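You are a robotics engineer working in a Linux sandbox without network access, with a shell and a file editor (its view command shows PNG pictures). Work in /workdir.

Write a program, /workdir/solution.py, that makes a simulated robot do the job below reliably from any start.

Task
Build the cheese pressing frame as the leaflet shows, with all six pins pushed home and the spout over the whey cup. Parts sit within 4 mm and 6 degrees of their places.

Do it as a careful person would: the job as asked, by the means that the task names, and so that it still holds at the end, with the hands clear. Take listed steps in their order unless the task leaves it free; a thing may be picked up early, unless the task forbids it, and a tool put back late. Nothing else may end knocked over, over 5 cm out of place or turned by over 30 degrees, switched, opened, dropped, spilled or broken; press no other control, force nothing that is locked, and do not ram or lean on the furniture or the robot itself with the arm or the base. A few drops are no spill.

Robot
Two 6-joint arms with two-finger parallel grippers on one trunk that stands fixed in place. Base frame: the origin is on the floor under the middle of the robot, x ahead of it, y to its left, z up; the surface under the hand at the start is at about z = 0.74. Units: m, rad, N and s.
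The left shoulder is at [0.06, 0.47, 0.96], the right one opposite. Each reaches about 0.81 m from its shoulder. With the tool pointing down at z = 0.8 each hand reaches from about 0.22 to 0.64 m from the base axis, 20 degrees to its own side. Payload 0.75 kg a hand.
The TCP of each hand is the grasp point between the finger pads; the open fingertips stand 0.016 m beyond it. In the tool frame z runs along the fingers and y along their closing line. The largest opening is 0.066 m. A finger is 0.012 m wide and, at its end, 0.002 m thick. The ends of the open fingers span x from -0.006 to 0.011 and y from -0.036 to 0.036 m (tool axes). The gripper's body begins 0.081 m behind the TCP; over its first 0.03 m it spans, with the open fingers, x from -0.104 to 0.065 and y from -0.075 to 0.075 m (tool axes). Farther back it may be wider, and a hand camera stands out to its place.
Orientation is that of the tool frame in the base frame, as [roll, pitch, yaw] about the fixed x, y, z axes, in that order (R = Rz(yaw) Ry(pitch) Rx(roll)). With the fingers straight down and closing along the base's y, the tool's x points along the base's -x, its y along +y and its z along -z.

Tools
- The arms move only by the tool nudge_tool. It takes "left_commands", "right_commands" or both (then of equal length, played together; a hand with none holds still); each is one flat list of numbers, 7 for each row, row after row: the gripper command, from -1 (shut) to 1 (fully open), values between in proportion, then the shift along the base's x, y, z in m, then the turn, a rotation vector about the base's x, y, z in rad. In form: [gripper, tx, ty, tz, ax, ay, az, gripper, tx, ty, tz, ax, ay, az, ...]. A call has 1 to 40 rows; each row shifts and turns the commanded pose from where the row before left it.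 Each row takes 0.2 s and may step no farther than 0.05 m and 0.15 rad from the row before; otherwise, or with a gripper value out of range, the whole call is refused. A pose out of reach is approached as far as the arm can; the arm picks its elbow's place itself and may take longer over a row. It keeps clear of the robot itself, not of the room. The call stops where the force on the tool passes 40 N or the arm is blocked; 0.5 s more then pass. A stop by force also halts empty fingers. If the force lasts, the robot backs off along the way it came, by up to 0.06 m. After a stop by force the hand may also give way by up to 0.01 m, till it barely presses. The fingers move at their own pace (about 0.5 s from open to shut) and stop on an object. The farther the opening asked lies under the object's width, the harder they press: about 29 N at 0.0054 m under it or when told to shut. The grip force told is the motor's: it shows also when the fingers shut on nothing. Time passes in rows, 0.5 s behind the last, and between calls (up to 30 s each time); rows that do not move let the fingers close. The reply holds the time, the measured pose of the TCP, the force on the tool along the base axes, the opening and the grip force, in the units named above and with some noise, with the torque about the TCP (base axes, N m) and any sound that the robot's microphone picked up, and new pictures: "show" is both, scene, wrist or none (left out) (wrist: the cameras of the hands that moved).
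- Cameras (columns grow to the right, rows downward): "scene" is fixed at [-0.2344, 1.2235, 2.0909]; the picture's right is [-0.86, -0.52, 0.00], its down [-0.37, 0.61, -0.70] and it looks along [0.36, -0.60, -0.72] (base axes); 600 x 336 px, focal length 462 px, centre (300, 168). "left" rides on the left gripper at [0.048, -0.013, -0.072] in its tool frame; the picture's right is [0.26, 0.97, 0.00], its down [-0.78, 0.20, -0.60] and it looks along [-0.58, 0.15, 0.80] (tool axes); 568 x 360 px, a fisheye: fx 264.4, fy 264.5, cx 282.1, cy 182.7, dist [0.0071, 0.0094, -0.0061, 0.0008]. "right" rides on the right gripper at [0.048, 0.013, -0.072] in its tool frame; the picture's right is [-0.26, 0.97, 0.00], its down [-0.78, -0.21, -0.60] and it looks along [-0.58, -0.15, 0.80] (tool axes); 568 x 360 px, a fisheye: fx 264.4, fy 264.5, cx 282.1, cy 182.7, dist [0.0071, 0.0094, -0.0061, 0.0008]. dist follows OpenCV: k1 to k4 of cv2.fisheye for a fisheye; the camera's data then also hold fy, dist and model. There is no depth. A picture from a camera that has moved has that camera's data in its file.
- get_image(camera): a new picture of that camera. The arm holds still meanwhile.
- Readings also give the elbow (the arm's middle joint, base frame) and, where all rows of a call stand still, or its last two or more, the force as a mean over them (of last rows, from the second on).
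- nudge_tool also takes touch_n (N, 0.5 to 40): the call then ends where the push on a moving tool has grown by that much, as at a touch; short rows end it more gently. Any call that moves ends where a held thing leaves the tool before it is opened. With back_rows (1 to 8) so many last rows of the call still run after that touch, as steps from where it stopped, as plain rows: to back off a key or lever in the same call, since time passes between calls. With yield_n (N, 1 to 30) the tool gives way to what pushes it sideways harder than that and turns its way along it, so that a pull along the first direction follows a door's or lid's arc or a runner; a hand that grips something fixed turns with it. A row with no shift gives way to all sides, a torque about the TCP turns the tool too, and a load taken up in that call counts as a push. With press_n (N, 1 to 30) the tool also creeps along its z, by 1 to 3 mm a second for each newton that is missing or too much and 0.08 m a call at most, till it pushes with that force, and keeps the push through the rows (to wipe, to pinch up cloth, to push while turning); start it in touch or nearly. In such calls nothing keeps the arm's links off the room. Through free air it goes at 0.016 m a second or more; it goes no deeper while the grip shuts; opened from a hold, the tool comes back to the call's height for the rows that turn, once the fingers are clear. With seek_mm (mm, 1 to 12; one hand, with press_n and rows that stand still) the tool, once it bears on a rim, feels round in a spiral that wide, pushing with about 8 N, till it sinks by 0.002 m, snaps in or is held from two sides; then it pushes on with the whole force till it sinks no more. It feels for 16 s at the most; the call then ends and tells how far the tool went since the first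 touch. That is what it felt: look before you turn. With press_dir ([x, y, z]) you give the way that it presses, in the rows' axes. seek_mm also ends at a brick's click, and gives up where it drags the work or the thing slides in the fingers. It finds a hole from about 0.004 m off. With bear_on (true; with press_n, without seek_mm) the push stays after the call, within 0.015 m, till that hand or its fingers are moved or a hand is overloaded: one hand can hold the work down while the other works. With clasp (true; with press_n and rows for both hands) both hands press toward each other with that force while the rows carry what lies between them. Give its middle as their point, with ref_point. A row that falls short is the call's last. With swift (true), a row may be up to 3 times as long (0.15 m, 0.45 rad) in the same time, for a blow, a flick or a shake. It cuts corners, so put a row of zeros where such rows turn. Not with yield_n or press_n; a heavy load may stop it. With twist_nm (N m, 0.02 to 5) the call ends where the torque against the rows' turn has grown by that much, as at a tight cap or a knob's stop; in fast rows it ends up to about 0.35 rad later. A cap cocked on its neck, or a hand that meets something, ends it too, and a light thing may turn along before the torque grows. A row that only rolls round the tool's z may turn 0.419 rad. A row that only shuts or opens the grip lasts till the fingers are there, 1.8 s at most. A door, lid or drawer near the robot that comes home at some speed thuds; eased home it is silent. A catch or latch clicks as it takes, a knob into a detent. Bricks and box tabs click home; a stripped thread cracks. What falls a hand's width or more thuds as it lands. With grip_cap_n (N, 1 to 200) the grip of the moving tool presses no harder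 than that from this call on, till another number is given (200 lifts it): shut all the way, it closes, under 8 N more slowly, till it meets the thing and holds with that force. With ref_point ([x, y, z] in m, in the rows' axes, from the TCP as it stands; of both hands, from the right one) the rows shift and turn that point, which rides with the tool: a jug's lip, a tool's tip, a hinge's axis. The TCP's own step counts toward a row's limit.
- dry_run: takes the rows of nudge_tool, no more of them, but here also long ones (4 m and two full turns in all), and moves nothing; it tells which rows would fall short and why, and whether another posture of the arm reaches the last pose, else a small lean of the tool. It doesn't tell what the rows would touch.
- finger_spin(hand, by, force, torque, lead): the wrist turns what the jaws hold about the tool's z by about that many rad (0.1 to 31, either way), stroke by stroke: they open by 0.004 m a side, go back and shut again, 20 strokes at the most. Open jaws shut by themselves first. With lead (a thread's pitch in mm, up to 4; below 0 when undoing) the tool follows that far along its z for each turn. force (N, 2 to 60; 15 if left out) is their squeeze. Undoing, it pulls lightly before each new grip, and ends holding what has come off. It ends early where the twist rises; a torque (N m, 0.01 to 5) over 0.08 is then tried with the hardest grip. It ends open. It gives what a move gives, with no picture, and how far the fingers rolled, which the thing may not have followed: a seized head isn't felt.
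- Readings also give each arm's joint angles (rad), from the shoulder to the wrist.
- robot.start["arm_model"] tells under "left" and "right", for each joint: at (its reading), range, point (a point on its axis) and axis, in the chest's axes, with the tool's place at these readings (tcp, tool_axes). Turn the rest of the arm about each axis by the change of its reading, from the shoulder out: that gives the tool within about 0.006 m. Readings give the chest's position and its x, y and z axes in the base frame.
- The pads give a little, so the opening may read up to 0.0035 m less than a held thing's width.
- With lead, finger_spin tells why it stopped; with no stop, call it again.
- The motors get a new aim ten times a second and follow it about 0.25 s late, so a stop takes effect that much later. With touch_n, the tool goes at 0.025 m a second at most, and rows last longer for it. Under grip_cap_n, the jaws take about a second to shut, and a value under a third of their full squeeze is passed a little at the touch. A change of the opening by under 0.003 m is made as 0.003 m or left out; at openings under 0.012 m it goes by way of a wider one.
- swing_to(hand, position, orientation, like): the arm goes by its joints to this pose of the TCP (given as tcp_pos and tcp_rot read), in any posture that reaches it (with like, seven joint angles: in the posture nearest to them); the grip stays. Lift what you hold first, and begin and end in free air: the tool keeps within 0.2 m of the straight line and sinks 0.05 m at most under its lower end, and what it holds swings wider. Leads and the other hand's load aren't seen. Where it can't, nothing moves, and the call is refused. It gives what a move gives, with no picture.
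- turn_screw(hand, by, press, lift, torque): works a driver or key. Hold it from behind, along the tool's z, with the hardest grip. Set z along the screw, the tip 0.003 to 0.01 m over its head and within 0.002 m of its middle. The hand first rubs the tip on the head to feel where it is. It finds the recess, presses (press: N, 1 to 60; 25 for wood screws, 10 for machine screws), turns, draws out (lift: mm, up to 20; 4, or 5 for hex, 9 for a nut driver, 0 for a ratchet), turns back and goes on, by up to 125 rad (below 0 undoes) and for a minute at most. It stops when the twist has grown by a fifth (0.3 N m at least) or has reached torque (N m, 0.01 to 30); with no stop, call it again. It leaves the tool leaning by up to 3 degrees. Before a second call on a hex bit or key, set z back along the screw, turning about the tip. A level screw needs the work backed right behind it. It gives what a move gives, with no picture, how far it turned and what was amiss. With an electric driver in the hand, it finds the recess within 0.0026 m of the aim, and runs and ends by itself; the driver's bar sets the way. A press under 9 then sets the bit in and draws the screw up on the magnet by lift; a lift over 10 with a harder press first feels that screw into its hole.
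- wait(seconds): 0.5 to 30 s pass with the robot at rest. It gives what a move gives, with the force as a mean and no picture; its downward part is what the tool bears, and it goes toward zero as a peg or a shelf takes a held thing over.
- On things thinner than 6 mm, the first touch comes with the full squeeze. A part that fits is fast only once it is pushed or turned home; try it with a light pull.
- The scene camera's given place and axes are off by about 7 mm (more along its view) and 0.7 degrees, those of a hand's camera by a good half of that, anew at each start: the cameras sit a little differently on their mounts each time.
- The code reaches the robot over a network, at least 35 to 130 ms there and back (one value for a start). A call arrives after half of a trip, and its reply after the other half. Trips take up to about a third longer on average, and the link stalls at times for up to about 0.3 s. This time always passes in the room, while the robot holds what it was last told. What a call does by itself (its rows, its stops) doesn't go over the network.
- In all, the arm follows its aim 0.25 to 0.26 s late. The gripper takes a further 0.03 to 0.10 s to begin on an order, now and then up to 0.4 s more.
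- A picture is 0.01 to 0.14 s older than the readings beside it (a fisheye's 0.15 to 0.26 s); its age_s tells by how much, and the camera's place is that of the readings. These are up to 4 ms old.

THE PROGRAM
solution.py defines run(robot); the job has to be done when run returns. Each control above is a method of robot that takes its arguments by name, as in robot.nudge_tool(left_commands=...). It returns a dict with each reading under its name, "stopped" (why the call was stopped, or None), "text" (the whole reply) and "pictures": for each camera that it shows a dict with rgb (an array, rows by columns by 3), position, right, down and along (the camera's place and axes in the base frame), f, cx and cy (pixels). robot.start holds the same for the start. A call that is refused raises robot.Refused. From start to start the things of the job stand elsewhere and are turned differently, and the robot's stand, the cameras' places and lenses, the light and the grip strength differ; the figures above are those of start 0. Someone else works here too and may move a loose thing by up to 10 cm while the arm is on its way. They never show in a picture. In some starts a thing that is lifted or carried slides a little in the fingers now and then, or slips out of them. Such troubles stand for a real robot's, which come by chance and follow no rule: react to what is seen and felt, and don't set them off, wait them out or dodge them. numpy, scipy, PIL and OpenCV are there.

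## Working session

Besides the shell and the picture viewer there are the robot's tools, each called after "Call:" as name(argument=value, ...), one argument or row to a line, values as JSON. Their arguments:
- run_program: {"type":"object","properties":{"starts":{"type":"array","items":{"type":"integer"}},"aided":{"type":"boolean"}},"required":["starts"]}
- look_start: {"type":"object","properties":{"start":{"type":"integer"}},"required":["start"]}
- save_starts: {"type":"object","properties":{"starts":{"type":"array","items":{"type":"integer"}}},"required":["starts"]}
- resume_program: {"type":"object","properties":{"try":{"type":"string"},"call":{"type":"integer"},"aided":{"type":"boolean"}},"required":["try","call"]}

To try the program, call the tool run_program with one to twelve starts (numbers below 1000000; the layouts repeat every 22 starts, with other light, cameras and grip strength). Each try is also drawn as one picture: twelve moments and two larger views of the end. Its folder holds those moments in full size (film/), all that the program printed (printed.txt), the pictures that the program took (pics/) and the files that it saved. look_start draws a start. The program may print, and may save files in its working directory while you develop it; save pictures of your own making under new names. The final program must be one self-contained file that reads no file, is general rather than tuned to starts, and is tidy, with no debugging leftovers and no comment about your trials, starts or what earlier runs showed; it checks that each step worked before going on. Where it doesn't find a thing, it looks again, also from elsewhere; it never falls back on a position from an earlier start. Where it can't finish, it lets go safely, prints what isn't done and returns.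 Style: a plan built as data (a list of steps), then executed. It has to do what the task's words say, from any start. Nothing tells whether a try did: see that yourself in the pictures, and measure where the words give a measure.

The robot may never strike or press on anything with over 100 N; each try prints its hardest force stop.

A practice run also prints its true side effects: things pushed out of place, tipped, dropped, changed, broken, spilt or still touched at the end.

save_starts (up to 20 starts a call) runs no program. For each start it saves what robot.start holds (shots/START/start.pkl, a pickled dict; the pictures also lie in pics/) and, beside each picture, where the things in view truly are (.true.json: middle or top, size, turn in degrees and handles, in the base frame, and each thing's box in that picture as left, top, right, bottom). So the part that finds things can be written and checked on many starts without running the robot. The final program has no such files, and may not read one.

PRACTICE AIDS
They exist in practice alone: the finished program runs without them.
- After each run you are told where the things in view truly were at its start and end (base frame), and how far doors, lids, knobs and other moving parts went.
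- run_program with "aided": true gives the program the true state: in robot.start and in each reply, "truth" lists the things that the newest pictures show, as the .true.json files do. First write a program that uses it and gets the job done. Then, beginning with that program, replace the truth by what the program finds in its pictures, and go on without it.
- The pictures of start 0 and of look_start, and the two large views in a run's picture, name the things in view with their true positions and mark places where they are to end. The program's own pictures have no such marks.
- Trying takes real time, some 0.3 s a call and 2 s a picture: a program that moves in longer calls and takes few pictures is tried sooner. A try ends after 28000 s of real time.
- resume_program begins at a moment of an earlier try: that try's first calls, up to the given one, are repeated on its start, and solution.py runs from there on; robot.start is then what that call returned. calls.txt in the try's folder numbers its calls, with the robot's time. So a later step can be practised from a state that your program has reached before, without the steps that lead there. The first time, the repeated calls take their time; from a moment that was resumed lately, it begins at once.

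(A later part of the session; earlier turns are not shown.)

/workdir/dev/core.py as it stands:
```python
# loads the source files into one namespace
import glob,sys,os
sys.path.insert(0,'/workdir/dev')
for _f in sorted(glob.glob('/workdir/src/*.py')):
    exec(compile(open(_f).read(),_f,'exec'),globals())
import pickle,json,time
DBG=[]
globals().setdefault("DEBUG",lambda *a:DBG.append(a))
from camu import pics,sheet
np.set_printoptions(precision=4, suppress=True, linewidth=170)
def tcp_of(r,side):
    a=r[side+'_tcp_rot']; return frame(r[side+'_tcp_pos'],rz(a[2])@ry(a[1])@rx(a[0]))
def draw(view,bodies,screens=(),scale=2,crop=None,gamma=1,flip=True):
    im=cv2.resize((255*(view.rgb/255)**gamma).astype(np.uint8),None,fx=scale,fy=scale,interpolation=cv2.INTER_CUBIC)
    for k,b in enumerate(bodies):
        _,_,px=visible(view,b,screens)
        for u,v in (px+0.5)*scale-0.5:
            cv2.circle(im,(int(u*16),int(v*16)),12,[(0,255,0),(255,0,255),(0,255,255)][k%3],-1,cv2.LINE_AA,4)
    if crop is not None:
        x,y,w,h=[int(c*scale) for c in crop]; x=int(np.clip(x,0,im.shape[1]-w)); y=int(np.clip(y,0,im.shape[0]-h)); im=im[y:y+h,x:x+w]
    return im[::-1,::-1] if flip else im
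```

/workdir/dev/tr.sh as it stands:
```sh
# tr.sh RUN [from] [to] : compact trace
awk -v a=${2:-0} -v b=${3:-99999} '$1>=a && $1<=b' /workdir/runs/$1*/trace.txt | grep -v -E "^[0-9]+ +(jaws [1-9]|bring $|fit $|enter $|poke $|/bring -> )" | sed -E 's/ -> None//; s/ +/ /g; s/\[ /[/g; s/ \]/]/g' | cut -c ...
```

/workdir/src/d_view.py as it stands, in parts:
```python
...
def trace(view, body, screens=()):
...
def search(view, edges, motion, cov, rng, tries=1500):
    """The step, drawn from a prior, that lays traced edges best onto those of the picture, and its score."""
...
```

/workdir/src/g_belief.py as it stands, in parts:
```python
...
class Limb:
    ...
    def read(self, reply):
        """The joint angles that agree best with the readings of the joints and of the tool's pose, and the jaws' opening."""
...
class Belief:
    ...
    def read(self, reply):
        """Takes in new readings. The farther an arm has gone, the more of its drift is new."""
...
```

View /workdir/runs/073_start52/film.png

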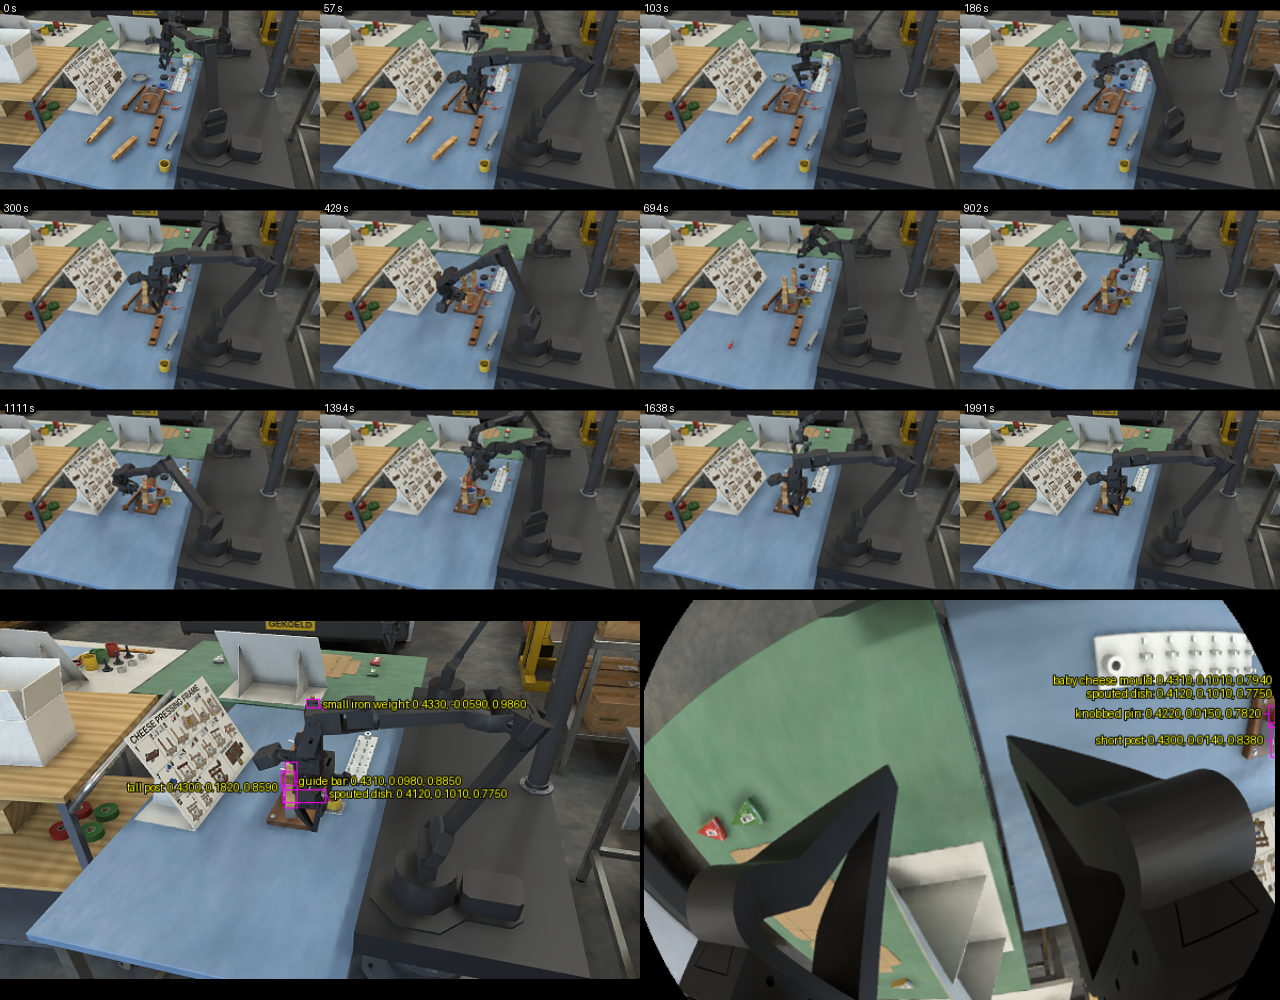

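View /workdir/runs/073_start53/film.png

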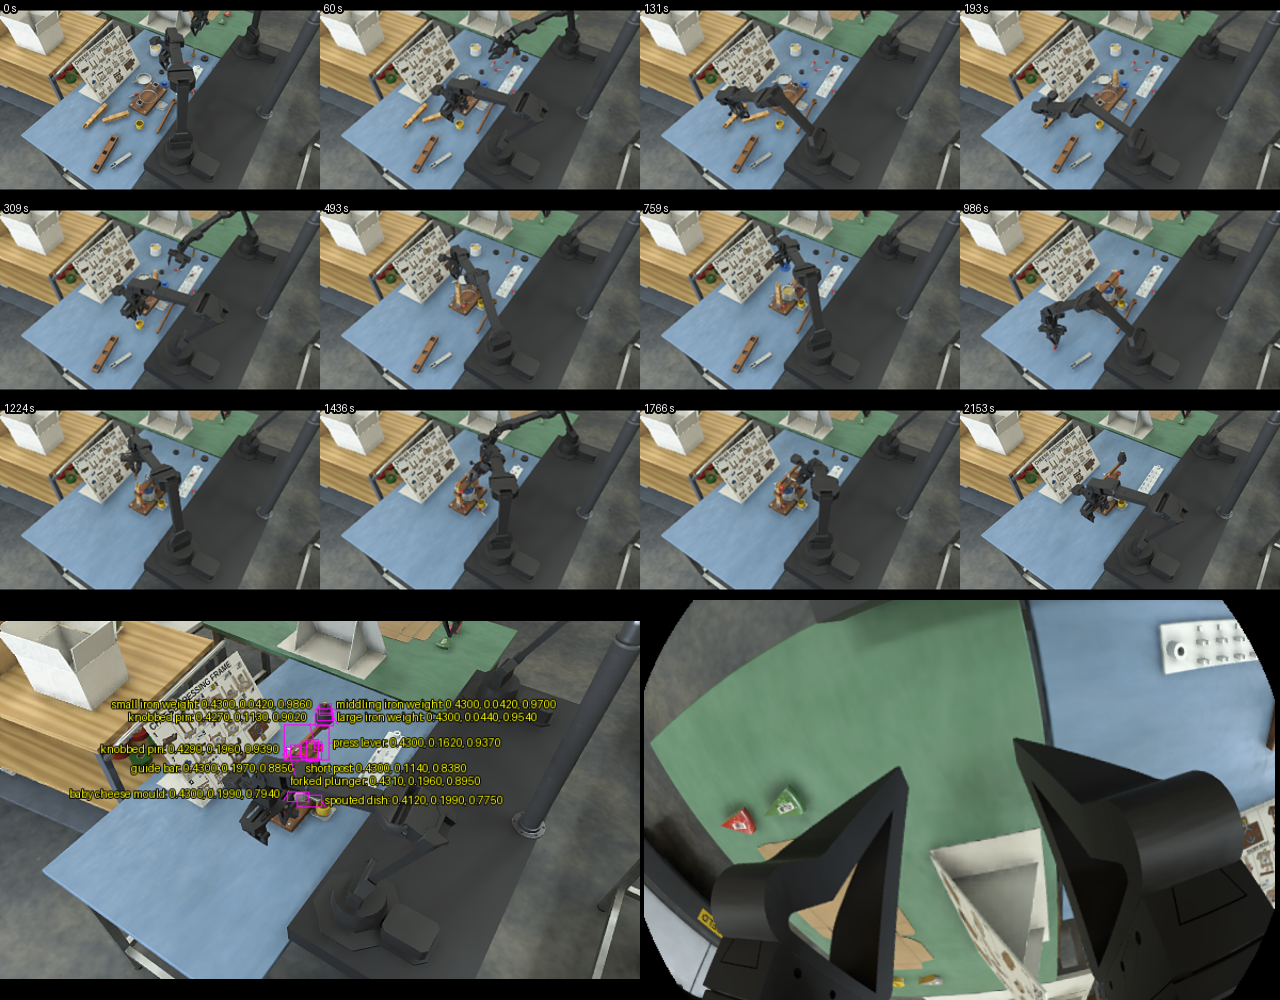

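```bash
cd /workdir; bash dev/tr.sh 073_start52 900 963; echo; bash dev/tr.sh 073_start53 716 831 | cut -c1-150
```

```text
900 look r 12 -peg dtool [0.5 1.2 0.2]
900 review -> True off[-0.4 -1.6 -3.7] rot[1.5 -0.7 -0.] h-3.6
900 ==== STEP middling weight call 900
900 next_move middling weight -> move middling weight 0.2 
900 take middling weight right c0.0+0.1 w44 gap64 z[0 37 -93] x[0 93 37] at[0 -7 18]
902 travel_to err[-0.2 0.2 -0. -0.1 0. -0.1]
904 look r 3 dtool [-0.1 -0.3 -0.5]
906 glide err[-0.9 -1.1 0.5 0.1 -0.1 0.]
907 look r 3 dtool [0. -0.5 -0.2]
908 glide err[-0. 0.5 1. 0.1 -0. 0.3]
909 steer err[0.8 0.2 0.5 0. 0. 0.2]
910 steer err[1.1 2. 0.9 0. -0.1 0.2]
911 steer err[0.8 0.2 -0.2 0.1 -0.5 0.5]
912 jaws 0.0m 43.5
913 glide err[-4.7 -1.7 -4.1 -0.2 0.5 -0.1]
914 look r 3 held:True dtool [0.1 0. 0.1] dheld [-0.2 -0.1 -0.6 0.7 -0.5 0.2]
916 travel_to err[1.3 1.1 0.6 0.4 0.1 -0.1]
917 look r 11 held:True dtool [-0. 1.8 -0.2] dheld [-0.1 -0.1 0.2 0.5 -0.2 0.2]
918 glide err[-0.1 -0.4 -0.4 -0.2 -0.1 -0.1]
919 look r 12 held:True dtool [0.6 0.3 0.] dheld [-0.1 -0. -0. 0.1 -0.6 0.]
920 steer err[0. 0. 1.9 -0.6 -0.3 -0.6]
921 steer err[0.5 -0.2 1.8 -0.4 -0.6 -0.8]
922 steer err[-0.7 -0.4 -0.7 -0.4 -0.6 -0.9]
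923 steer err[-0.5 -0.6 -1.4 -0.4 -0.7 -0.9]
924 steer err[-0.3 0.2 -1.3 -0.2 -0.8 -0.8]
925 push 0.4N err[-1.1 -0.7 -2.1 -0. -0.1 -0.]
925 slide 37.5m -> 35.4m 
926 look r 10 held:True dtool [-0.1 0.3 0.2] dheld [0. 0. 0. 0.1 0.1 0.]
927 push 0.4N err[-1. -0.4 -2.5 -0.1 0.1 0.2]
928 push 0.4N err[-1.4 -1. -2.4 -0.1 0. -0.1]
929 push 1.5N err[0. -0.4 -2.4 0.1 -0.3 -0.3]
929 slide -1.0m -> -3.3m 
931 look r 11 held:True dtool [-0.5 -0.6 -0.1] dheld [0.6 0.1 -0.3 -0.1 2.5 -0.1]
933 glide err[-1.3 -1. 3.4 0.5 -0.5 0.2]
934 look r 13 dtool [-0. 1.6 0.2]
934 review -> True off[1.2 -3.3 11.4] rot[-3.4 -4. -0.3] h11.6
934 SETBACK the middling weight is not in its place
934 ==== STEP middling weight call 934
934 next_move middling weight -> move middling weight 0.2 
934 take middling weight right c0.0+0.1 w44 gap64 z[0 37 -93] x[0 93 37] at[0 -7 18]
935 travel_to err[0.4 1.1 -2.8 -0.4 0.1 0.]
937 look r 13 dtool [-0.1 0.2 -0.]
939 glide err[-0.9 1.9 -1.8 -0.1 0.5 -0.]
940 look r 12 -middling weight dtool [0. 0.1 0.5]
941 glide err[0.6 -0.8 1.7 0.1 -0.1 0.1]
942 steer err[1. -0.5 -1.1 0.1 -0.2 -0.]
943 steer err[-0.4 -1.1 0.8 0.2 -0.2 0.]
944 jaws 0.0m 10.1
946 glide err[-0.1 0.7 3.5 0.1 -0.4 0.]
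946 /take !! Setback('the jaws have not caught the middling weight')
946 SETBACK the jaws have not caught the middling weight
946 ==== STEP middling weight call 946
946 next_move middling weight -> move middling weight 0.6 
946 take middling weight right c0.3+0.1 w44 gap64 z[0 37 -93] x[0 -93 -37] at[0 -1 20]
948 travel_to err[-0.4 -0.5 -2.1 -0.3 -0.1 -0.3]
950 look r 9 -pin -middling weight dtool [2.2 1.5 2.]
952 glide err[-1.9 1. -1.6 -0.1 -0. -0.1]
953 look r 9 -middling weight dtool [0.6 0.6 -0.4]
954 glide err[0.3 -0.4 -0.7 -0. -0.1 0.3]
955 steer err[-0.6 0.1 -0.8 -0.1 -0. 0.4]
956 steer err[-0.8 -0.4 -1.5 -0.3 0.1 0.3]
957 jaws 0.0m 42.6
958 look r 10 held:True dtool [-0.4 1. -0.2] dheld [6.6 0.7 13.1 -2.9 3.3 1.3]
960 look r 9 -pin held:True dtool [0.1 0.3 0.] dheld [0. 0. -0.1 -0.1 -0. 0.1]
962 glide err[1.1 -1.6 4.2 0.5 -0.5 0.]
963 look r 10 -pin dtool [1. 0.5 0.5]
963 review -> True off[-0.2 -0.8 0.1] rot[0.1 0.1 0.] h0.1
963 ==== STEP small weight call 963
963 next_move small weight -> move small weight 0.9 
963 take small weight right c0.0+0.1 w34 gap54 z[0 37 -93] x[0 93 37] at[0 -7 18]

716 look l 13 dtool [-0. -0.1 0.1]
716 ==== STEP pivot pin call 716
716 next_move pin -> move pin 1.4 
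716 take pin left c0.6+0.7 w16 gap36 z[37 0 -93] x[93 0 37] at[-20 0 10]
718 travel_to err[-0. -0.6 0.6 -0. -0.2 -0.]
719 look l 8 dtool [0.7 -0.4 -0.]
721 glide err[0.2 -0.1 -0.6 0.2 0.2 -0.1]
722 look l 6 dtool [-0.1 -0. 0.1]
723 glide err[-0.8 1.9 -1.4 0.2 0.1 -0.]
724 steer err[0.7 -1.6 1.1 -0.6 -0.2 -0.1]
725 steer err[0.5 0.5 0.2 -0.7 -0.2 -0.2]
726 jaws 0.0m 14.7
727 glide err[-0.5 0.5 -0.6 0. 0. 0.2]
728 look l 4 held:True dtool [0.6 -0.2 -0.1] dheld [1.3 -0.4 -1. 0.4 1. -1.1]
730 travel_to err[0.3 0.8 0.7 -0. -0.2 0.1]
731 look l 14 held:True dtool [0. -0.1 -0.6] dheld [0.2 0.1 -0.3 -0.1 0.3 0.4]
732 glide err[-0.6 0.7 -1.1 0.3 0.2 0.]
733 look l 13 held:True dtool [-0.2 0.1 -0.2] dheld [-0. -0. 0.1 -0. -0.1 -0.]
733 steady 
734 steer err[-0.2 0.6 -1.4 -0.2 0.5 0.4]
735 steer err[-0.3 -0.3 0.9 -0.4 0.6 0.5]
736 steer err[-0.5 0.1 1.3 -0.4 0.6 0.4]
737 steer err[-0.3 0. 1.3 -0.5 0.5 0.3]
738 look l 13 held:True dtool [-0.1 0.2 -0.1] dheld [0. -0. -0. -0. -0. 0.]
739 steer err[0.9 -1.4 -0.5 0.4 0.4 0.]
740 steer err[0.6 -0.6 0.4 0.3 0.4 0.]
741 steer err[-0.7 0.9 0. 0.4 0.5 0.1]
742 push 0.4N err[-0.8 -0.4 -0.4 0. 0.3 0.3]
743 push 0.9N err[-4.1 -2.6 -1.2 -0.1 0.5 0.4]
744 push 3.6N err[-1.3 -3. -1.2 -0.2 0.5 0.4]
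745 push 4.0N err[-1. -3.6 -1.3 -0.6 0.2 0.7]
745 slide 25.0m -> 33.3m 
747 glide err[0.2 0.8 1.2 -0.3 0.3 0.4]
748 look l 15 held:True dtool [-0.8 -0.3 -0.6] dheld [0. 0. -0.1 -0. 0. 0.]
748 steady 
749 push 0.1N err[-1.4 -0.1 1.9 -0. 0.3 0.1]
750 steer err[-1.2 -0. 2.6 0.2 0. 0.]
751 steer err[-1.6 0.2 0.5 0.2 -0.1 0.]
752 look l 14 held:True dtool [-0. 0. -0.1] dheld [0. -0. -0. -0. 0. 0.]
753 steer err[-0.5 -0.5 -1.7 -1.7 -0.3 0.5]
754 steer err[-0.3 -0.2 -0.2 -1.7 -0.3 0.4]
755 steer err[-0.4 -0.4 -0.2 -1.7 -0.3 0.3]
756 push 0.4N err[0.3 -1.1 0.9 -0.1 -0.3 -0.1]
757 push 0.4N err[-1.7 -1.5 1. -0.2 -0.4 0.2]
758 push 1.4N err[-4. -2.7 -0. -0.3 -0.1 0.5]
759 push 3.3N err[-1.1 -3. -0. -0.5 -0.3 0.8]
760 push 4.0N err[-1.4 -3.1 -0. -0.5 -0.3 0.8]
760 slide 25.0m -> 28.7m 
761 push 0.4N err[-7.3 -0.8 -3.2 0.1 0.2 1.1]
762 push 1.6N err[-1.4 -1.1 0.5 -0.3 0. 0.6]
763 push 3.6N err[-1.3 -1.5 0.2 -0.6 -0.2 1.]
764 push 3.6N err[-1.2 -1.5 0.6 -0.5 -0.1 1.]
765 push 3.6N err[-1.4 -1.6 -1.8 -0.5 -0.1 1.]
766 push 3.6N err[-1.4 -0.4 -0.6 -0.5 -0.1 1.]
767 push 3.6N err[-1.2 -2.7 -0.5 -0.4 -0.2 0.9]
768 push 6.8N err[-1.2 -2.9 -0.7 -0.5 -0.2 0.9]
769 push 7.0N err[-1.2 -2.8 -0.5 -0.5 -0.2 1.]
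769 slide 0.5m -> 27.2m 
772 glide err[0.8 0.3 1.9 0.1 -0.5 -0.2]
775 look l 14 dtool [-0.5 -0.8 -0.3]
775 review -> True off[-15.7 5.2 -2.9] rot[-0.2 2.7 7.2] h15.9
775 SETBACK the pin is not in its place
776 jaws 0.0m 30.7
776 ==== STEP pivot pin call 776
776 next_move pin -> move pin 0.1 
776 take pin left c0.0+0.0 w16 gap36 z[50 0 -87] x[-87 0 -50] at[-16 0 12]
778 travel_to err[0.1 -0.1 0.5 -0.1 -0. 0.1]
779 look l 11 -pin dtool [-0.1 -0.2 -0.5]
781 glide err[0.1 -0. -2.4 0.3 0.3 -0.1]
782 look l 10 -pin dtool [-0.2 -0.2 0.2]
783 glide err[-0.5 -0.4 0.6 -0.2 -0.2 0.2]
784 steer err[-0. 0.1 -0.4 -0.1 -0.1 0.2]
785 steer err[0.4 0.2 -0.1 -0.2 -0.1 0.2]
786 jaws 0.0m 0.0
788 glide err[-0. 1.3 2.5 -0.1 -0.1 -0.]
788 /take !! Setback('the jaws have not caught the pin')
788 SETBACK the jaws have not caught the pin
789 jaws 0.0m 30.7
789 ==== STEP pivot pin call 789
789 next_move pin -> move pin 0.5 
789 take pin left c0.3+0.1 w16 gap36 z[37 0 -93] x[-93 0 -37] at[-14 0 12]
790 travel_to err[-0.2 -1. -3.4 0.2 -0. -0.3]
792 look l 12 -pin dtool [-0.4 -0.5 0.3]
794 glide err[1.5 0.6 0.5 0.2 0.1 0.2]
795 look l 11 -pin dtool [-0.3 -0.3 0.1]
796 glide err[-0.8 -0.2 -0.1 0.1 0.3 -0.]
797 steer err[0. -0.6 0. 0.1 0.4 -0.]
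798 steer err[0.1 1. 0.1 0. 0.2 -0.]
799 jaws 0.0m 0.0
801 glide err[-0.2 0.1 2.3 -0.2 -0.2 0.1]
801 find_anew 
804 look l 13 NEW pin dtool [-0.3 -1.1 0.1]
804 /find_anew -> True 
804 /take !! Setback('the jaws have not caught the pin')
804 SETBACK the jaws have not caught the pin
805 jaws 0.0m 30.7
805 ==== STEP pivot pin call 805
805 gauge 
807 look l 9 dtool [0.7 -0.4 0.1]
809 look l 15 dtool [-0.2 -0.7 -0.6]
809 next_move pin -> move pin 3.1 via [50. 50.6 74.8] 
809 take pin left c0.2+1.3 w6 gap26 z[0 0 -100] x[-100 0 0] at[21 0 13] MK
811 travel_to err[-0.2 -0. 0. -0.5 0. -0.1]
812 look l 4 dtool [0.3 -0.3 -0.3]
814 glide err[-0.3 -0.7 0.3 0.2 0.1 -0.2]
815 look l 4 dtool [-0. 0.2 0.3]
816 glide err[-0.9 0. -0.7 -0. 0.2 0.]
817 steer err[-0.3 1.3 -0.5 0. 0.3 0.3]
818 steer err[0.3 -0.5 0.4 0.3 0.6 0.3]
819 jaws 0.0m 6.0
820 glide err[1. -0.1 0.3 0.1 -0.2 0.2]
821 look l 4 held:True dtool [0.3 -0. 0.3] dheld [0.7 -0.2 -0.3 -0.2 0.5 -1.]
821 put pin [50. 50.6 74.8]
824 travel_to err[-0.6 0.1 0.2 -0.2 0.1 -0.3]
825 look l 1 held:True dtool [-0. 0. 0.] dheld [-0.3 0.1 0.5 1.3 -0.8 -0.2]
826 glide err[0.5 -0.1 0.1 0.2 -0.3 0.1]
827 push 0.7N err[0.1 1. -0. 0.1 -0. 0.1]
830 glide err[0.4 -0.7 -0.5 0. 0.4 0.1]
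831 look l 1 dtool [-0.2 0. -0.]
831 ==== STEP pivot pin call 831
831 next_move pin -> move pin 0.1 
831 take pin left c0.0+0.0 w16 gap36 z[50 0 -87] x[-87 0 -50] at[-16 0 12]
```

```bash
cd /workdir && cat > /tmp/s1.py <<'EOF'
import glob,re
rows=[]
for f in sorted(glob.glob('runs/0[5-7]*/trace.txt')):
    L=open(f).read().split('\n'); step=None; last=None
    for i,l in enumerate(L):
        m=re.match(r'\d+ ==== STEP (.*) call',l)
        if m: step=m.group(1); last=None
        m=re.search(r'slide 0\.5m -> (-?[\d.]+)m',l)
        if m and step and 'pin' in step:
            h=float(m.group(1))
            nxt=[re.sub(r' +',' ',x.split(' ',1)[1]).strip() for x in L[i+1:i+80] if ' review' in x or 'SETBACK' in x or '====' in x]
            out=[]
            for x in nxt:
                if '====' in x: break
                out.append(re.sub(r'off.*h','h',x).replace('review -> ',''))
            rows.append((h,f[5:16],step,out))
rows.sort(reverse=True)
print(len(rows))
for r in rows[:22]: print(r)
EOF
python /tmp/s1.py; python dev/lg.py 073_start52 931 934 both f="middling weight:0,0,0.008" w=200,160 s=3 c=4
```

```text
89
(27.2, '073_start53', 'pivot pin', ['True h15.9', 'SETBACK the pin is not in its place'])
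(10.5, '050_start50', 'plunger pin', ['True h10.6', 'True h0.1'])
(3.9, '051_start60', 'right bar pin', ['False h5.4'])
(3.6, '067_start11', 'right bar pin', ['True h7.3', 'True h0.8'])
(3.0, '073_start53', 'left socket pin', ['True h0.7'])
(3.0, '073_start52', 'left socket pin', ['True h0.8'])
(3.0, '066_start10', 'right socket pin', ['True h1.0'])
(2.7, '065_start63', 'left socket pin', ['True h1.5', 'True h0.5'])
(2.6, '073_start53', 'right socket pin', ['True h0.8'])
(2.6, '065_start63', 'plunger pin', ['True h11.3', 'True h1.2'])
(2.5, '068_start69', 'left socket pin', ['True h1.1'])
(2.5, '051_start90', 'left socket pin', ['True h0.9'])
(2.5, '051_start60', 'pivot pin', ['True h3.1', 'True h0.5', 'True h-0.0'])
(2.4, '067_start57', 'left socket pin', ['True h0.6'])
(2.4, '064_start70', 'right bar pin', ['True h1.2'])
(2.4, '064_start70', 'left socket pin', ['True h0.9'])
(2.4, '051_start90', 'right socket pin', ['True h1.1'])
(2.3, '064_start70', 'right socket pin', ['True h0.8'])
(2.3, '050_start50', 'left socket pin', ['True h1.6', 'True h0.5'])
(2.1, '068_start69', 'right socket pin', ['True h0.4'])
(2.0, '065_start62', 'right socket pin', ['True h0.5'])
(1.9, '067_start66', 'right socket pin', ['True h1.1'])
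```

View /workdir/v/a.png

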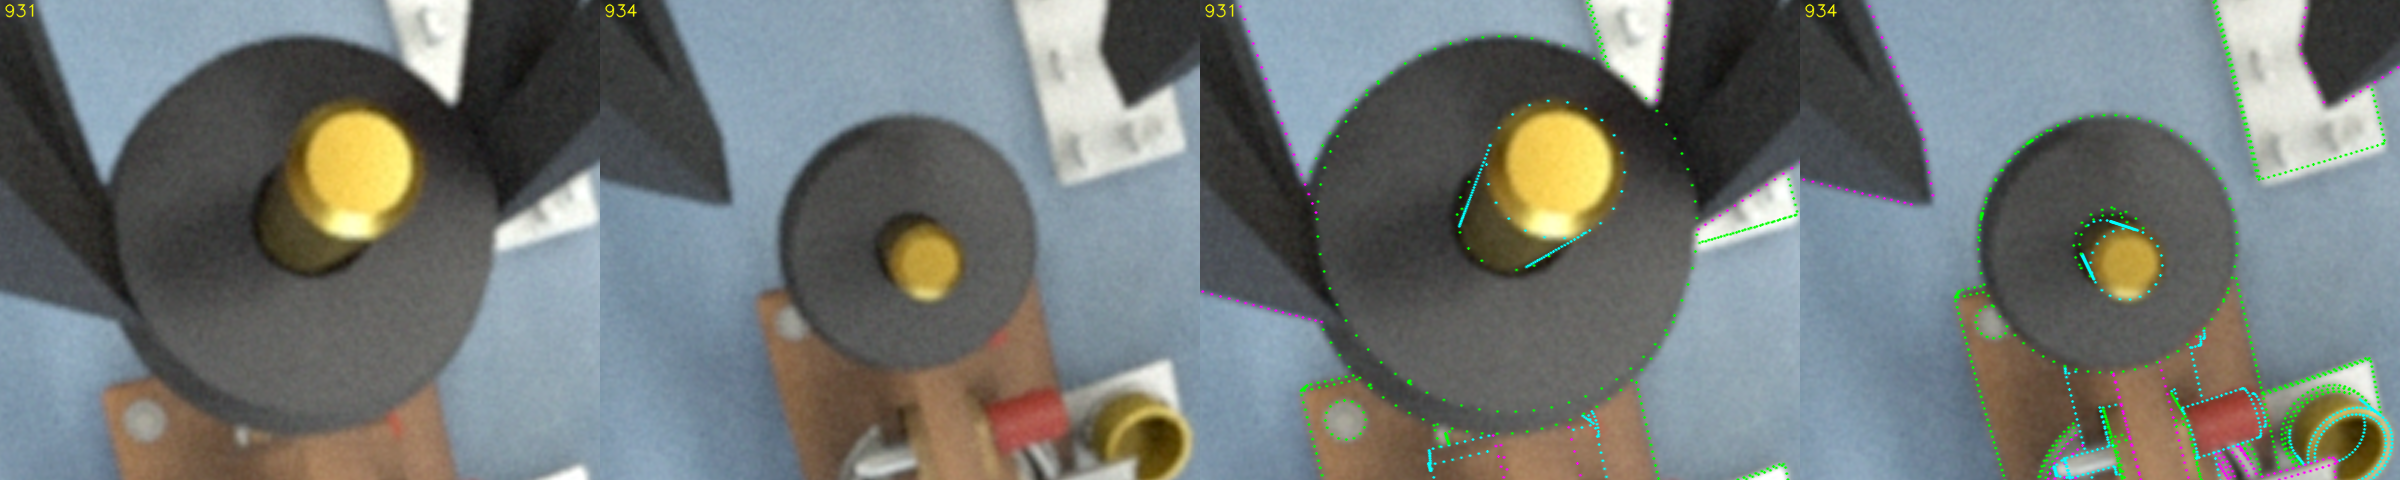

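```bash
cd /workdir && cat src/h_finder.py | sed -n 120,330p
```

```text
            edge = sum(self.nearness(level)[k, i:i + rows, j:j + columns] for level, k, (i, j) in zip(levels, bins, cells))
            fill = sum(self.likeness(level, kind.colour)[i:i + rows, j:j + columns] for level, (i, j) in zip(core_levels, core_cells))
            score = edge / len(points) * np.minimum(fill / len(core) / 0.4, 1)
            best_yaw[score > best] = yaw
            np.maximum(best, score, out=best)
        for _ in range(count):
            i, j = np.unravel_index(np.argmax(best), best.shape)
            if best[i, j] < 0.18:
                return
            best[max(i - 3, 0):i + 4, max(j - 3, 0):j + 4] = 0
            yield kind.at(self.xs[i], self.ys[j], best_yaw[i, j])


@dataclass(eq=False)
class Candidate:
    """A thing that a picture seems to show."""
    kind: Kind
    start: np.ndarray
    found: Fit
    whole: float
    merit: float

    @property
    def pose(self):
        return nudged(self.start, self.found.step)


class Shot:
    """A picture of a hand's camera, taken at the pose that the belief holds, and what can be learned from it."""

    def __init__(self, belief, side, picture):
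        self.belief, self.side, self.view = belief, side, View(picture)
        limb = belief.limbs[side]
        self.open = self.view.free.copy()
        self._mask_fingers()
        red, green, blue = np.log(self.view.smooth + 10).transpose(2, 0, 1)
        self.tones = np.dstack([red - blue, green - (red + blue) / 2, (red + green + blue) / 3])
        table = (self.beyond > 0) & (red - blue < -0.12) & (np.abs(self.tones[..., 1]) < 0.12) & (blue > 4.5)
        self.clipped = self.view.smooth.max(2) > 247
        if table.sum() > 6000:
            limb.table_tone[2] = np.median(self.tones[table, 2])
        if (table & ~self.clipped).sum() > 6000:
            limb.table_tone[:2] = np.median(self.tones[table & ~self.clipped, :2], axis=0)
        self.tones -= (limb.table_tone - (-0.31, 0.03, 0)) * (0.6, 0.6, 1)

    def _mask_fingers(self):
        limb, view = self.belief.limbs[self.side], self.view
        view.pose = limb.mount
        grid = np.stack(np.meshgrid(np.arange(0.5, view.width, 2), np.arange(0.5, view.height, 2)), -1)
        eye = limb.mount[:3, 3]
        hidden = finger_shape(limb.gap).hides(eye, eye + 0.2 * view.rays(grid.reshape(-1, 2)), 0.6 * MM)
        hidden = cv2.resize(hidden.reshape(grid.shape[:2]).astype(np.uint8), (view.width, view.height))
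        self.beyond = self.open & (1 - hidden)
        self.refresh()

    def refresh(self, thing=None):
        """Brings the view up to the belief. Only a thing in this hand can lie in front of the fingers."""
        self.view.pose = self.belief.camera(self.side)
        self.view.free = self.open if thing is not None and thing.holder == self.side else self.beyond

    def screens(self, but=None):
        belief = self.belief
        bodies = [Body(thing.shape, belief.pose(thing)) for thing in belief.things if thing is not but and not thing.lost]
        if but is not None and but.holder == self.side:
            bodies.append(belief.hand_bodies(self.side)[0])
        return bodies + belief.hand_bodies(other_side(self.side)) + belief.table.fixtures

    def likeness(self, pixels, colour):
        """How well pixels match a colour. Overexposed ones may be paler."""
        (mean, wide), tones = np.array(COLOURS[colour]), self.view.lookup(self.tones, pixels)
        plain, pale = ((((tones - mean * fade) / wide) ** 2).sum(-1) for fade in (1, np.array([0.5, 0.7, 1])))
        return np.exp(-0.5 * np.where(self.view.lookup(self.clipped, pixels), np.minimum(plain, pale), plain))

    def well_placed(self, thing_pose, shape):
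        """Whether the camera is near enough to a thing, and high enough over it, to judge what it is."""
        ray = self.view.pose[:3, 3] - carry(thing_pose, shape.ball[0])
        return np.linalg.norm(ray) < 0.46 and unit(ray)[2] > 0.72

    def _in_sight(self, points, screens, margin=0.0):
        seen, eye = self.view.shows(self.view.project(points)), self.view.pose[:3, 3]
        for screen in screens:
            into = inverse(screen.pose)
            seen &= ~screen.shape.hides(carry(into, eye), carry(into, points), margin)
        return seen

    def colouring(self, kind, pose, screens):
        """How much of the thing is in sight, how well that has its colour, and how much the colour spills over."""
        body = Body(kind.shape, pose)
        screens = in_the_way(self.view, body, screens)
        core, halo = carry(pose, kind.core), carry(pose, kind.halo)
        seen = self._in_sight(core, screens)
        fill = self.likeness(self.view.project(core[seen]), kind.colour).mean() if seen.any() else 0.0
        whole = min(seen.mean(), self.view.shows(self.view.project(carry(pose, kind.shape.skeleton))).mean())
        beside = self._in_sight(2 * halo - self.view.pose[:3, 3], screens + [body], 3 * MM)
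        spill = np.sort(self.likeness(self.view.project(halo[beside]), kind.colour))[-3:].mean() if beside.any() else 0.0
        return whole, fill, spill

    def map_table(self):
        """Notes where the picture shows the bare table."""
        table = self.belief.table
        self.refresh()
        pixels = self.view.project(table.grid)
        warmth, greenness, lightness = self.view.lookup(self.tones, pixels).transpose(2, 0, 1)
        near = self.view.shows(pixels) & (np.linalg.norm(table.grid - self.view.pose[:3, 3], axis=2) < 0.6)
        table.seen |= near
        table.bare |= near & (warmth < -0.13) & (np.abs(greenness - 0.02) < 0.08) & (lightness > -0.4)
        for base in self.belief.of_kind("base"):
            table.place_fixtures(base.pose[:3, 3])

    def calibrate(self):
        """Finds the camera's place on the hand from the edges of the fingers."""
        belief, limb = self.belief, self.belief.limbs[self.side]
        self.view.free = self.open
        slopes = belief.tool_slopes(self.side) - belief.camera_slopes(self.side, limb.tool()[:3, 3])
        found = fit(self.view, belief.hand_bodies(self.side)[0], belief.doubt(slopes), [], belief.rng)
        if found and found.agreement > 0.6:
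            belief.absorb(slopes, found.information, found.pull, spread(0.3 * MM, 0.4 * DEG))
        self._mask_fingers()

    def learn(self, thing, found):
        belief, pose = self.belief, self.belief.pose(thing)
        origin, middle = pose[:3, 3], carry(pose, found.middle)
        floor = (1.5 if thing.kind == "pin rest" else 0.05) * MM + 0.0012 * np.linalg.norm(middle - self.view.pose[:3, 3])
        back = leverage(middle, origin)
        belief.absorb(belief.slopes(thing) - belief.camera_slopes(self.side, origin), found.information, found.pull,
                      back @ spread(floor, floor / thing.shape.ball[1]) @ back.T)
        thing.sightings += 1

    def track(self, thing, slack=None):
        """Fits a known thing, if need be with some slack, and learns from it. True if it shows, False if it should but does not."""
        belief, pose, kind = self.belief, self.belief.pose(thing), KINDS[thing.kind]
        self.refresh(thing)
        prior = belief.doubt(belief.slopes(thing) - belief.camera_slopes(self.side, pose[:3, 3]))
        loose = not (thing.holder or thing.fitted or thing.kind == "base")
        slacks = [np.zeros((6, 6))] + ([slack] * 2 if slack is not None else [kind.doubt(4 * MM)] * loose)
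        screens, fits, verdict = self.screens(thing), [], None
        for slack in slacks:
            found = fit(self.view, Body(thing.shape, pose), prior + slack, screens, belief.rng)
            if found is None or found.extent < 12:
                break
            whole, fill, _ = self.colouring(kind, nudged(pose, found.step), screens)
            surprise = found.step @ np.linalg.solve(prior + slack, found.step)
            if found.weakest > 0.3 and surprise < 40 and (fill > 0.08 or whole < 0.3 or found.agreement > 0.78 or not loose):
                fits.append((found.agreement - 0.06 * slack.any(), found, slack))
            verdict = False if whole >= 0.8 or loose and found.extent > 60 and found.agreement < 0.22 else None
            if fits and fits[-1][0] > 0.62 or loose and verdict is None:
                break
        merit, found, slack = max(fits, key=lambda one: one[0], default=(0, None, None))
        if merit < (0.46 if len(slacks) > 2 and thing.kind not in ROLLED else 0.54):
            return verdict
        belief.loosen(thing, slack)
        self.learn(thing, found)
        if loose and thing.fallen and thing.kind in ROLLED:
            self.check_roll(thing)
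        return True

    def check_roll(self, stick):
        """A square stick that has fallen may lie on another side, which only its holes and its fork tell."""
        def shown(pose):
            edges = trace(self.view, Body(stick.shape, pose), self.screens(stick))
            return (agreement(self.view, edges, stick.shape.sections)[0] - 0.4) * edges.weights.sum()

        self.refresh()
        rolled = stick.pose @ frame(rotation=rz(90 * DEG))
        if shown(rolled) > shown(stick.pose) + 4:
            stick.pose = rolled

    def track_all(self, slacks):
        """Fits all things, the large and sure ones first, and returns what track() says of each."""
        things = [thing for thing in self.belief.things if not thing.lost]
        things.sort(key=lambda thing: (thing.kind != "base", thing in slacks, -thing.shape.ball[1]))
        return {thing: self.track(thing, slacks.get(thing)) for thing in things}

    def candidates(self, overhead, kind):
        belief, screens, fallen = self.belief, self.screens(), self.belief.dropped(kind.name)
        for flat in overhead.propose(kind, 2 * kind.count + 1):
            ray = self.view.pose[:3, 3] - flat[:3, 3]
            raised = (shifted(flat, height * ray / ray[2]) for height in np.arange(4 if fallen else 1) * 7 * MM)
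            pose = next((pose for pose in raised if not belief.occupied(kind.name, pose)), None)
            if pose is None:
                continue
            camera = belief.doubt(belief.camera_slopes(self.side, pose[:3, 3]))
            found = fit(self.view, Body(kind.shape, pose), camera + kind.doubt(30 * MM, fallen), screens, belief.rng,
                        camera + kind.doubt(2.5 * MM, fallen))
            if found and found.extent > 14:
                whole, fill, spill = self.colouring(kind, nudged(pose, found.step), screens)
                merit = (found.agreement - 1.5 * max(0.62 - found.weakest, 0) - max(0.45 - fill, 0)
                         - 0.25 * max(spill - 0.4, 0) * (kind.name not in FIXED))
                yield Candidate(kind, pose, found, whole, merit)

    def discover(self, names, merit=0.66, whole=0.96):
        """Looks for missing things of these kinds and adds those that show clearly."""
        belief = self.belief
        self.refresh()
        kinds = [kind for kind in (*KINDS.values(), TOPPLED) if kind.name in names and belief.missing(kind.name)]
        overhead = Overhead(self) if kinds else None
        found = [one for kind in kinds for one in self.candidates(overhead, kind)]
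        claimed = []
        for one in sorted(found, key=lambda one: -(one.merit - 0.5) * one.found.extent):
            name = one.kind.name
            if one.merit < merit - 0.08 or not belief.missing(name) or belief.occupied(name, one.pose, claimed):
                continue
            plain = one.whole >= whole and self.well_placed(one.pose, one.kind.shape)
            if one.merit > merit and (one.whole > 0.6 if name in FIXED else plain):
                thing = belief.add(name, one.start, one.kind.doubt(30 * MM, belief.dropped(name)))
                self.learn(thing, one.found)
            else:
                claimed.append(Body(one.kind.shape, one.pose))
                belief.hints.append(one)
        self.refresh()
```

```bash
cd /workdir && cat dev/lg.py | head -60; python dev/lg.py 073_start53 738 748 752 775 both f="tall post:0,0,0.1806" w=150,110 s=3 c=4
```

```text
from core import *
import glob,zlib,types
os.chdir('/workdir')
def log(r): return pickle.load(open(glob.glob(f'runs/{r}*/log.pkl')[0],'rb'))['log']
def pic(L,c):
    p=dict(next(e for e in L if e['kind']=='get_image' and e['call']==c)['pic']); p['rgb']=cv2.imdecode(p['rgb'],1); return p
def snap(L,c): return next(e for e in L if e['kind']=='snap' and e['call']==c)
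def overlay(L,c,scale=1,crop=None,lines=True,focus=None,size=(240,180),gamma=0.85):
    s=snap(L,c); v=View(pic(L,c)); v.pose=s['camera']
    B=[Body(SHAPES[k],p) for k,p,r,h in s['things']]; H=[Body(finger_shape(g),t) for t,g in s['tools'].values()]
    if focus is not None:
        k,p,*_=next((t for t in s['things'] if t[3]),None) if focus[0]=='held' else min((t for t in s['things'] if t[0]==focus[0]),key=lambda t:np.linalg.norm(t[1][:3,3]-v.pose[:3,3]))
        px=v.project(carry(p,np.array(focus[1])*MM)); crop=(px[0]-size[0]/2,px[1]-size[1]/2,*size)
    return np.ascontiguousarray(draw(v,B+H if lines else [],B+H,scale=scale,crop=crop,gamma=gamma))
def belief_at(L,c):
    g={}; exec(open('dev/tail.py').read().split('def brief')[0],globals())
    st=dict(L[0]['start']); st['pictures']={s:dict(rgb=np.zeros((8,8,3)),f=1,cx=0,cy=0,position=[0,0,0],right=EX,down=EY,along=EZ) for s in SIDES}
    shop=Workshop(types.SimpleNamespace(start=st)); unpack(shop,snap(L,c)['before'] if not isinstance(c,bytes) else c); return shop
if __name__=='__main__':
    # lg.py RUN calls... [s=scale] [raw] [f=kind:x,y,z] [w=W,H]
    L=log(sys.argv[1]); o=dict(a.split('=') for a in sys.argv[2:] if '=' in a); C=[int(a) for a in sys.argv[2:] if a.isdigit()]
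    f=o.get('f'); f=f and (f.split(':')[0].replace('_',' '),eval(f.split(':')[1]) if ':' in f else (0,0,0))
    ims=[overlay(L,c,float(o.get('s',2 if f else 1)),lines=l,focus=f,size=eval(o.get('w','240,180'))) for l in ((False,) if 'raw' in sys.argv else (False,True) if 'both' in sys.argv else (True,)) for c in C]
    sheet(ims,'v/a.png',int(o.get('c',min(len(ims),len(C) if 'both' in sys.argv and len(C)>1 else 3 if f else 2))),C*2)
def shop_at(r,c):
    d=pickle.load(open(glob.glob(f'runs/{r}*/log.pkl')[0],'rb')); return belief_at(d['log'],d['ck'][c])
```

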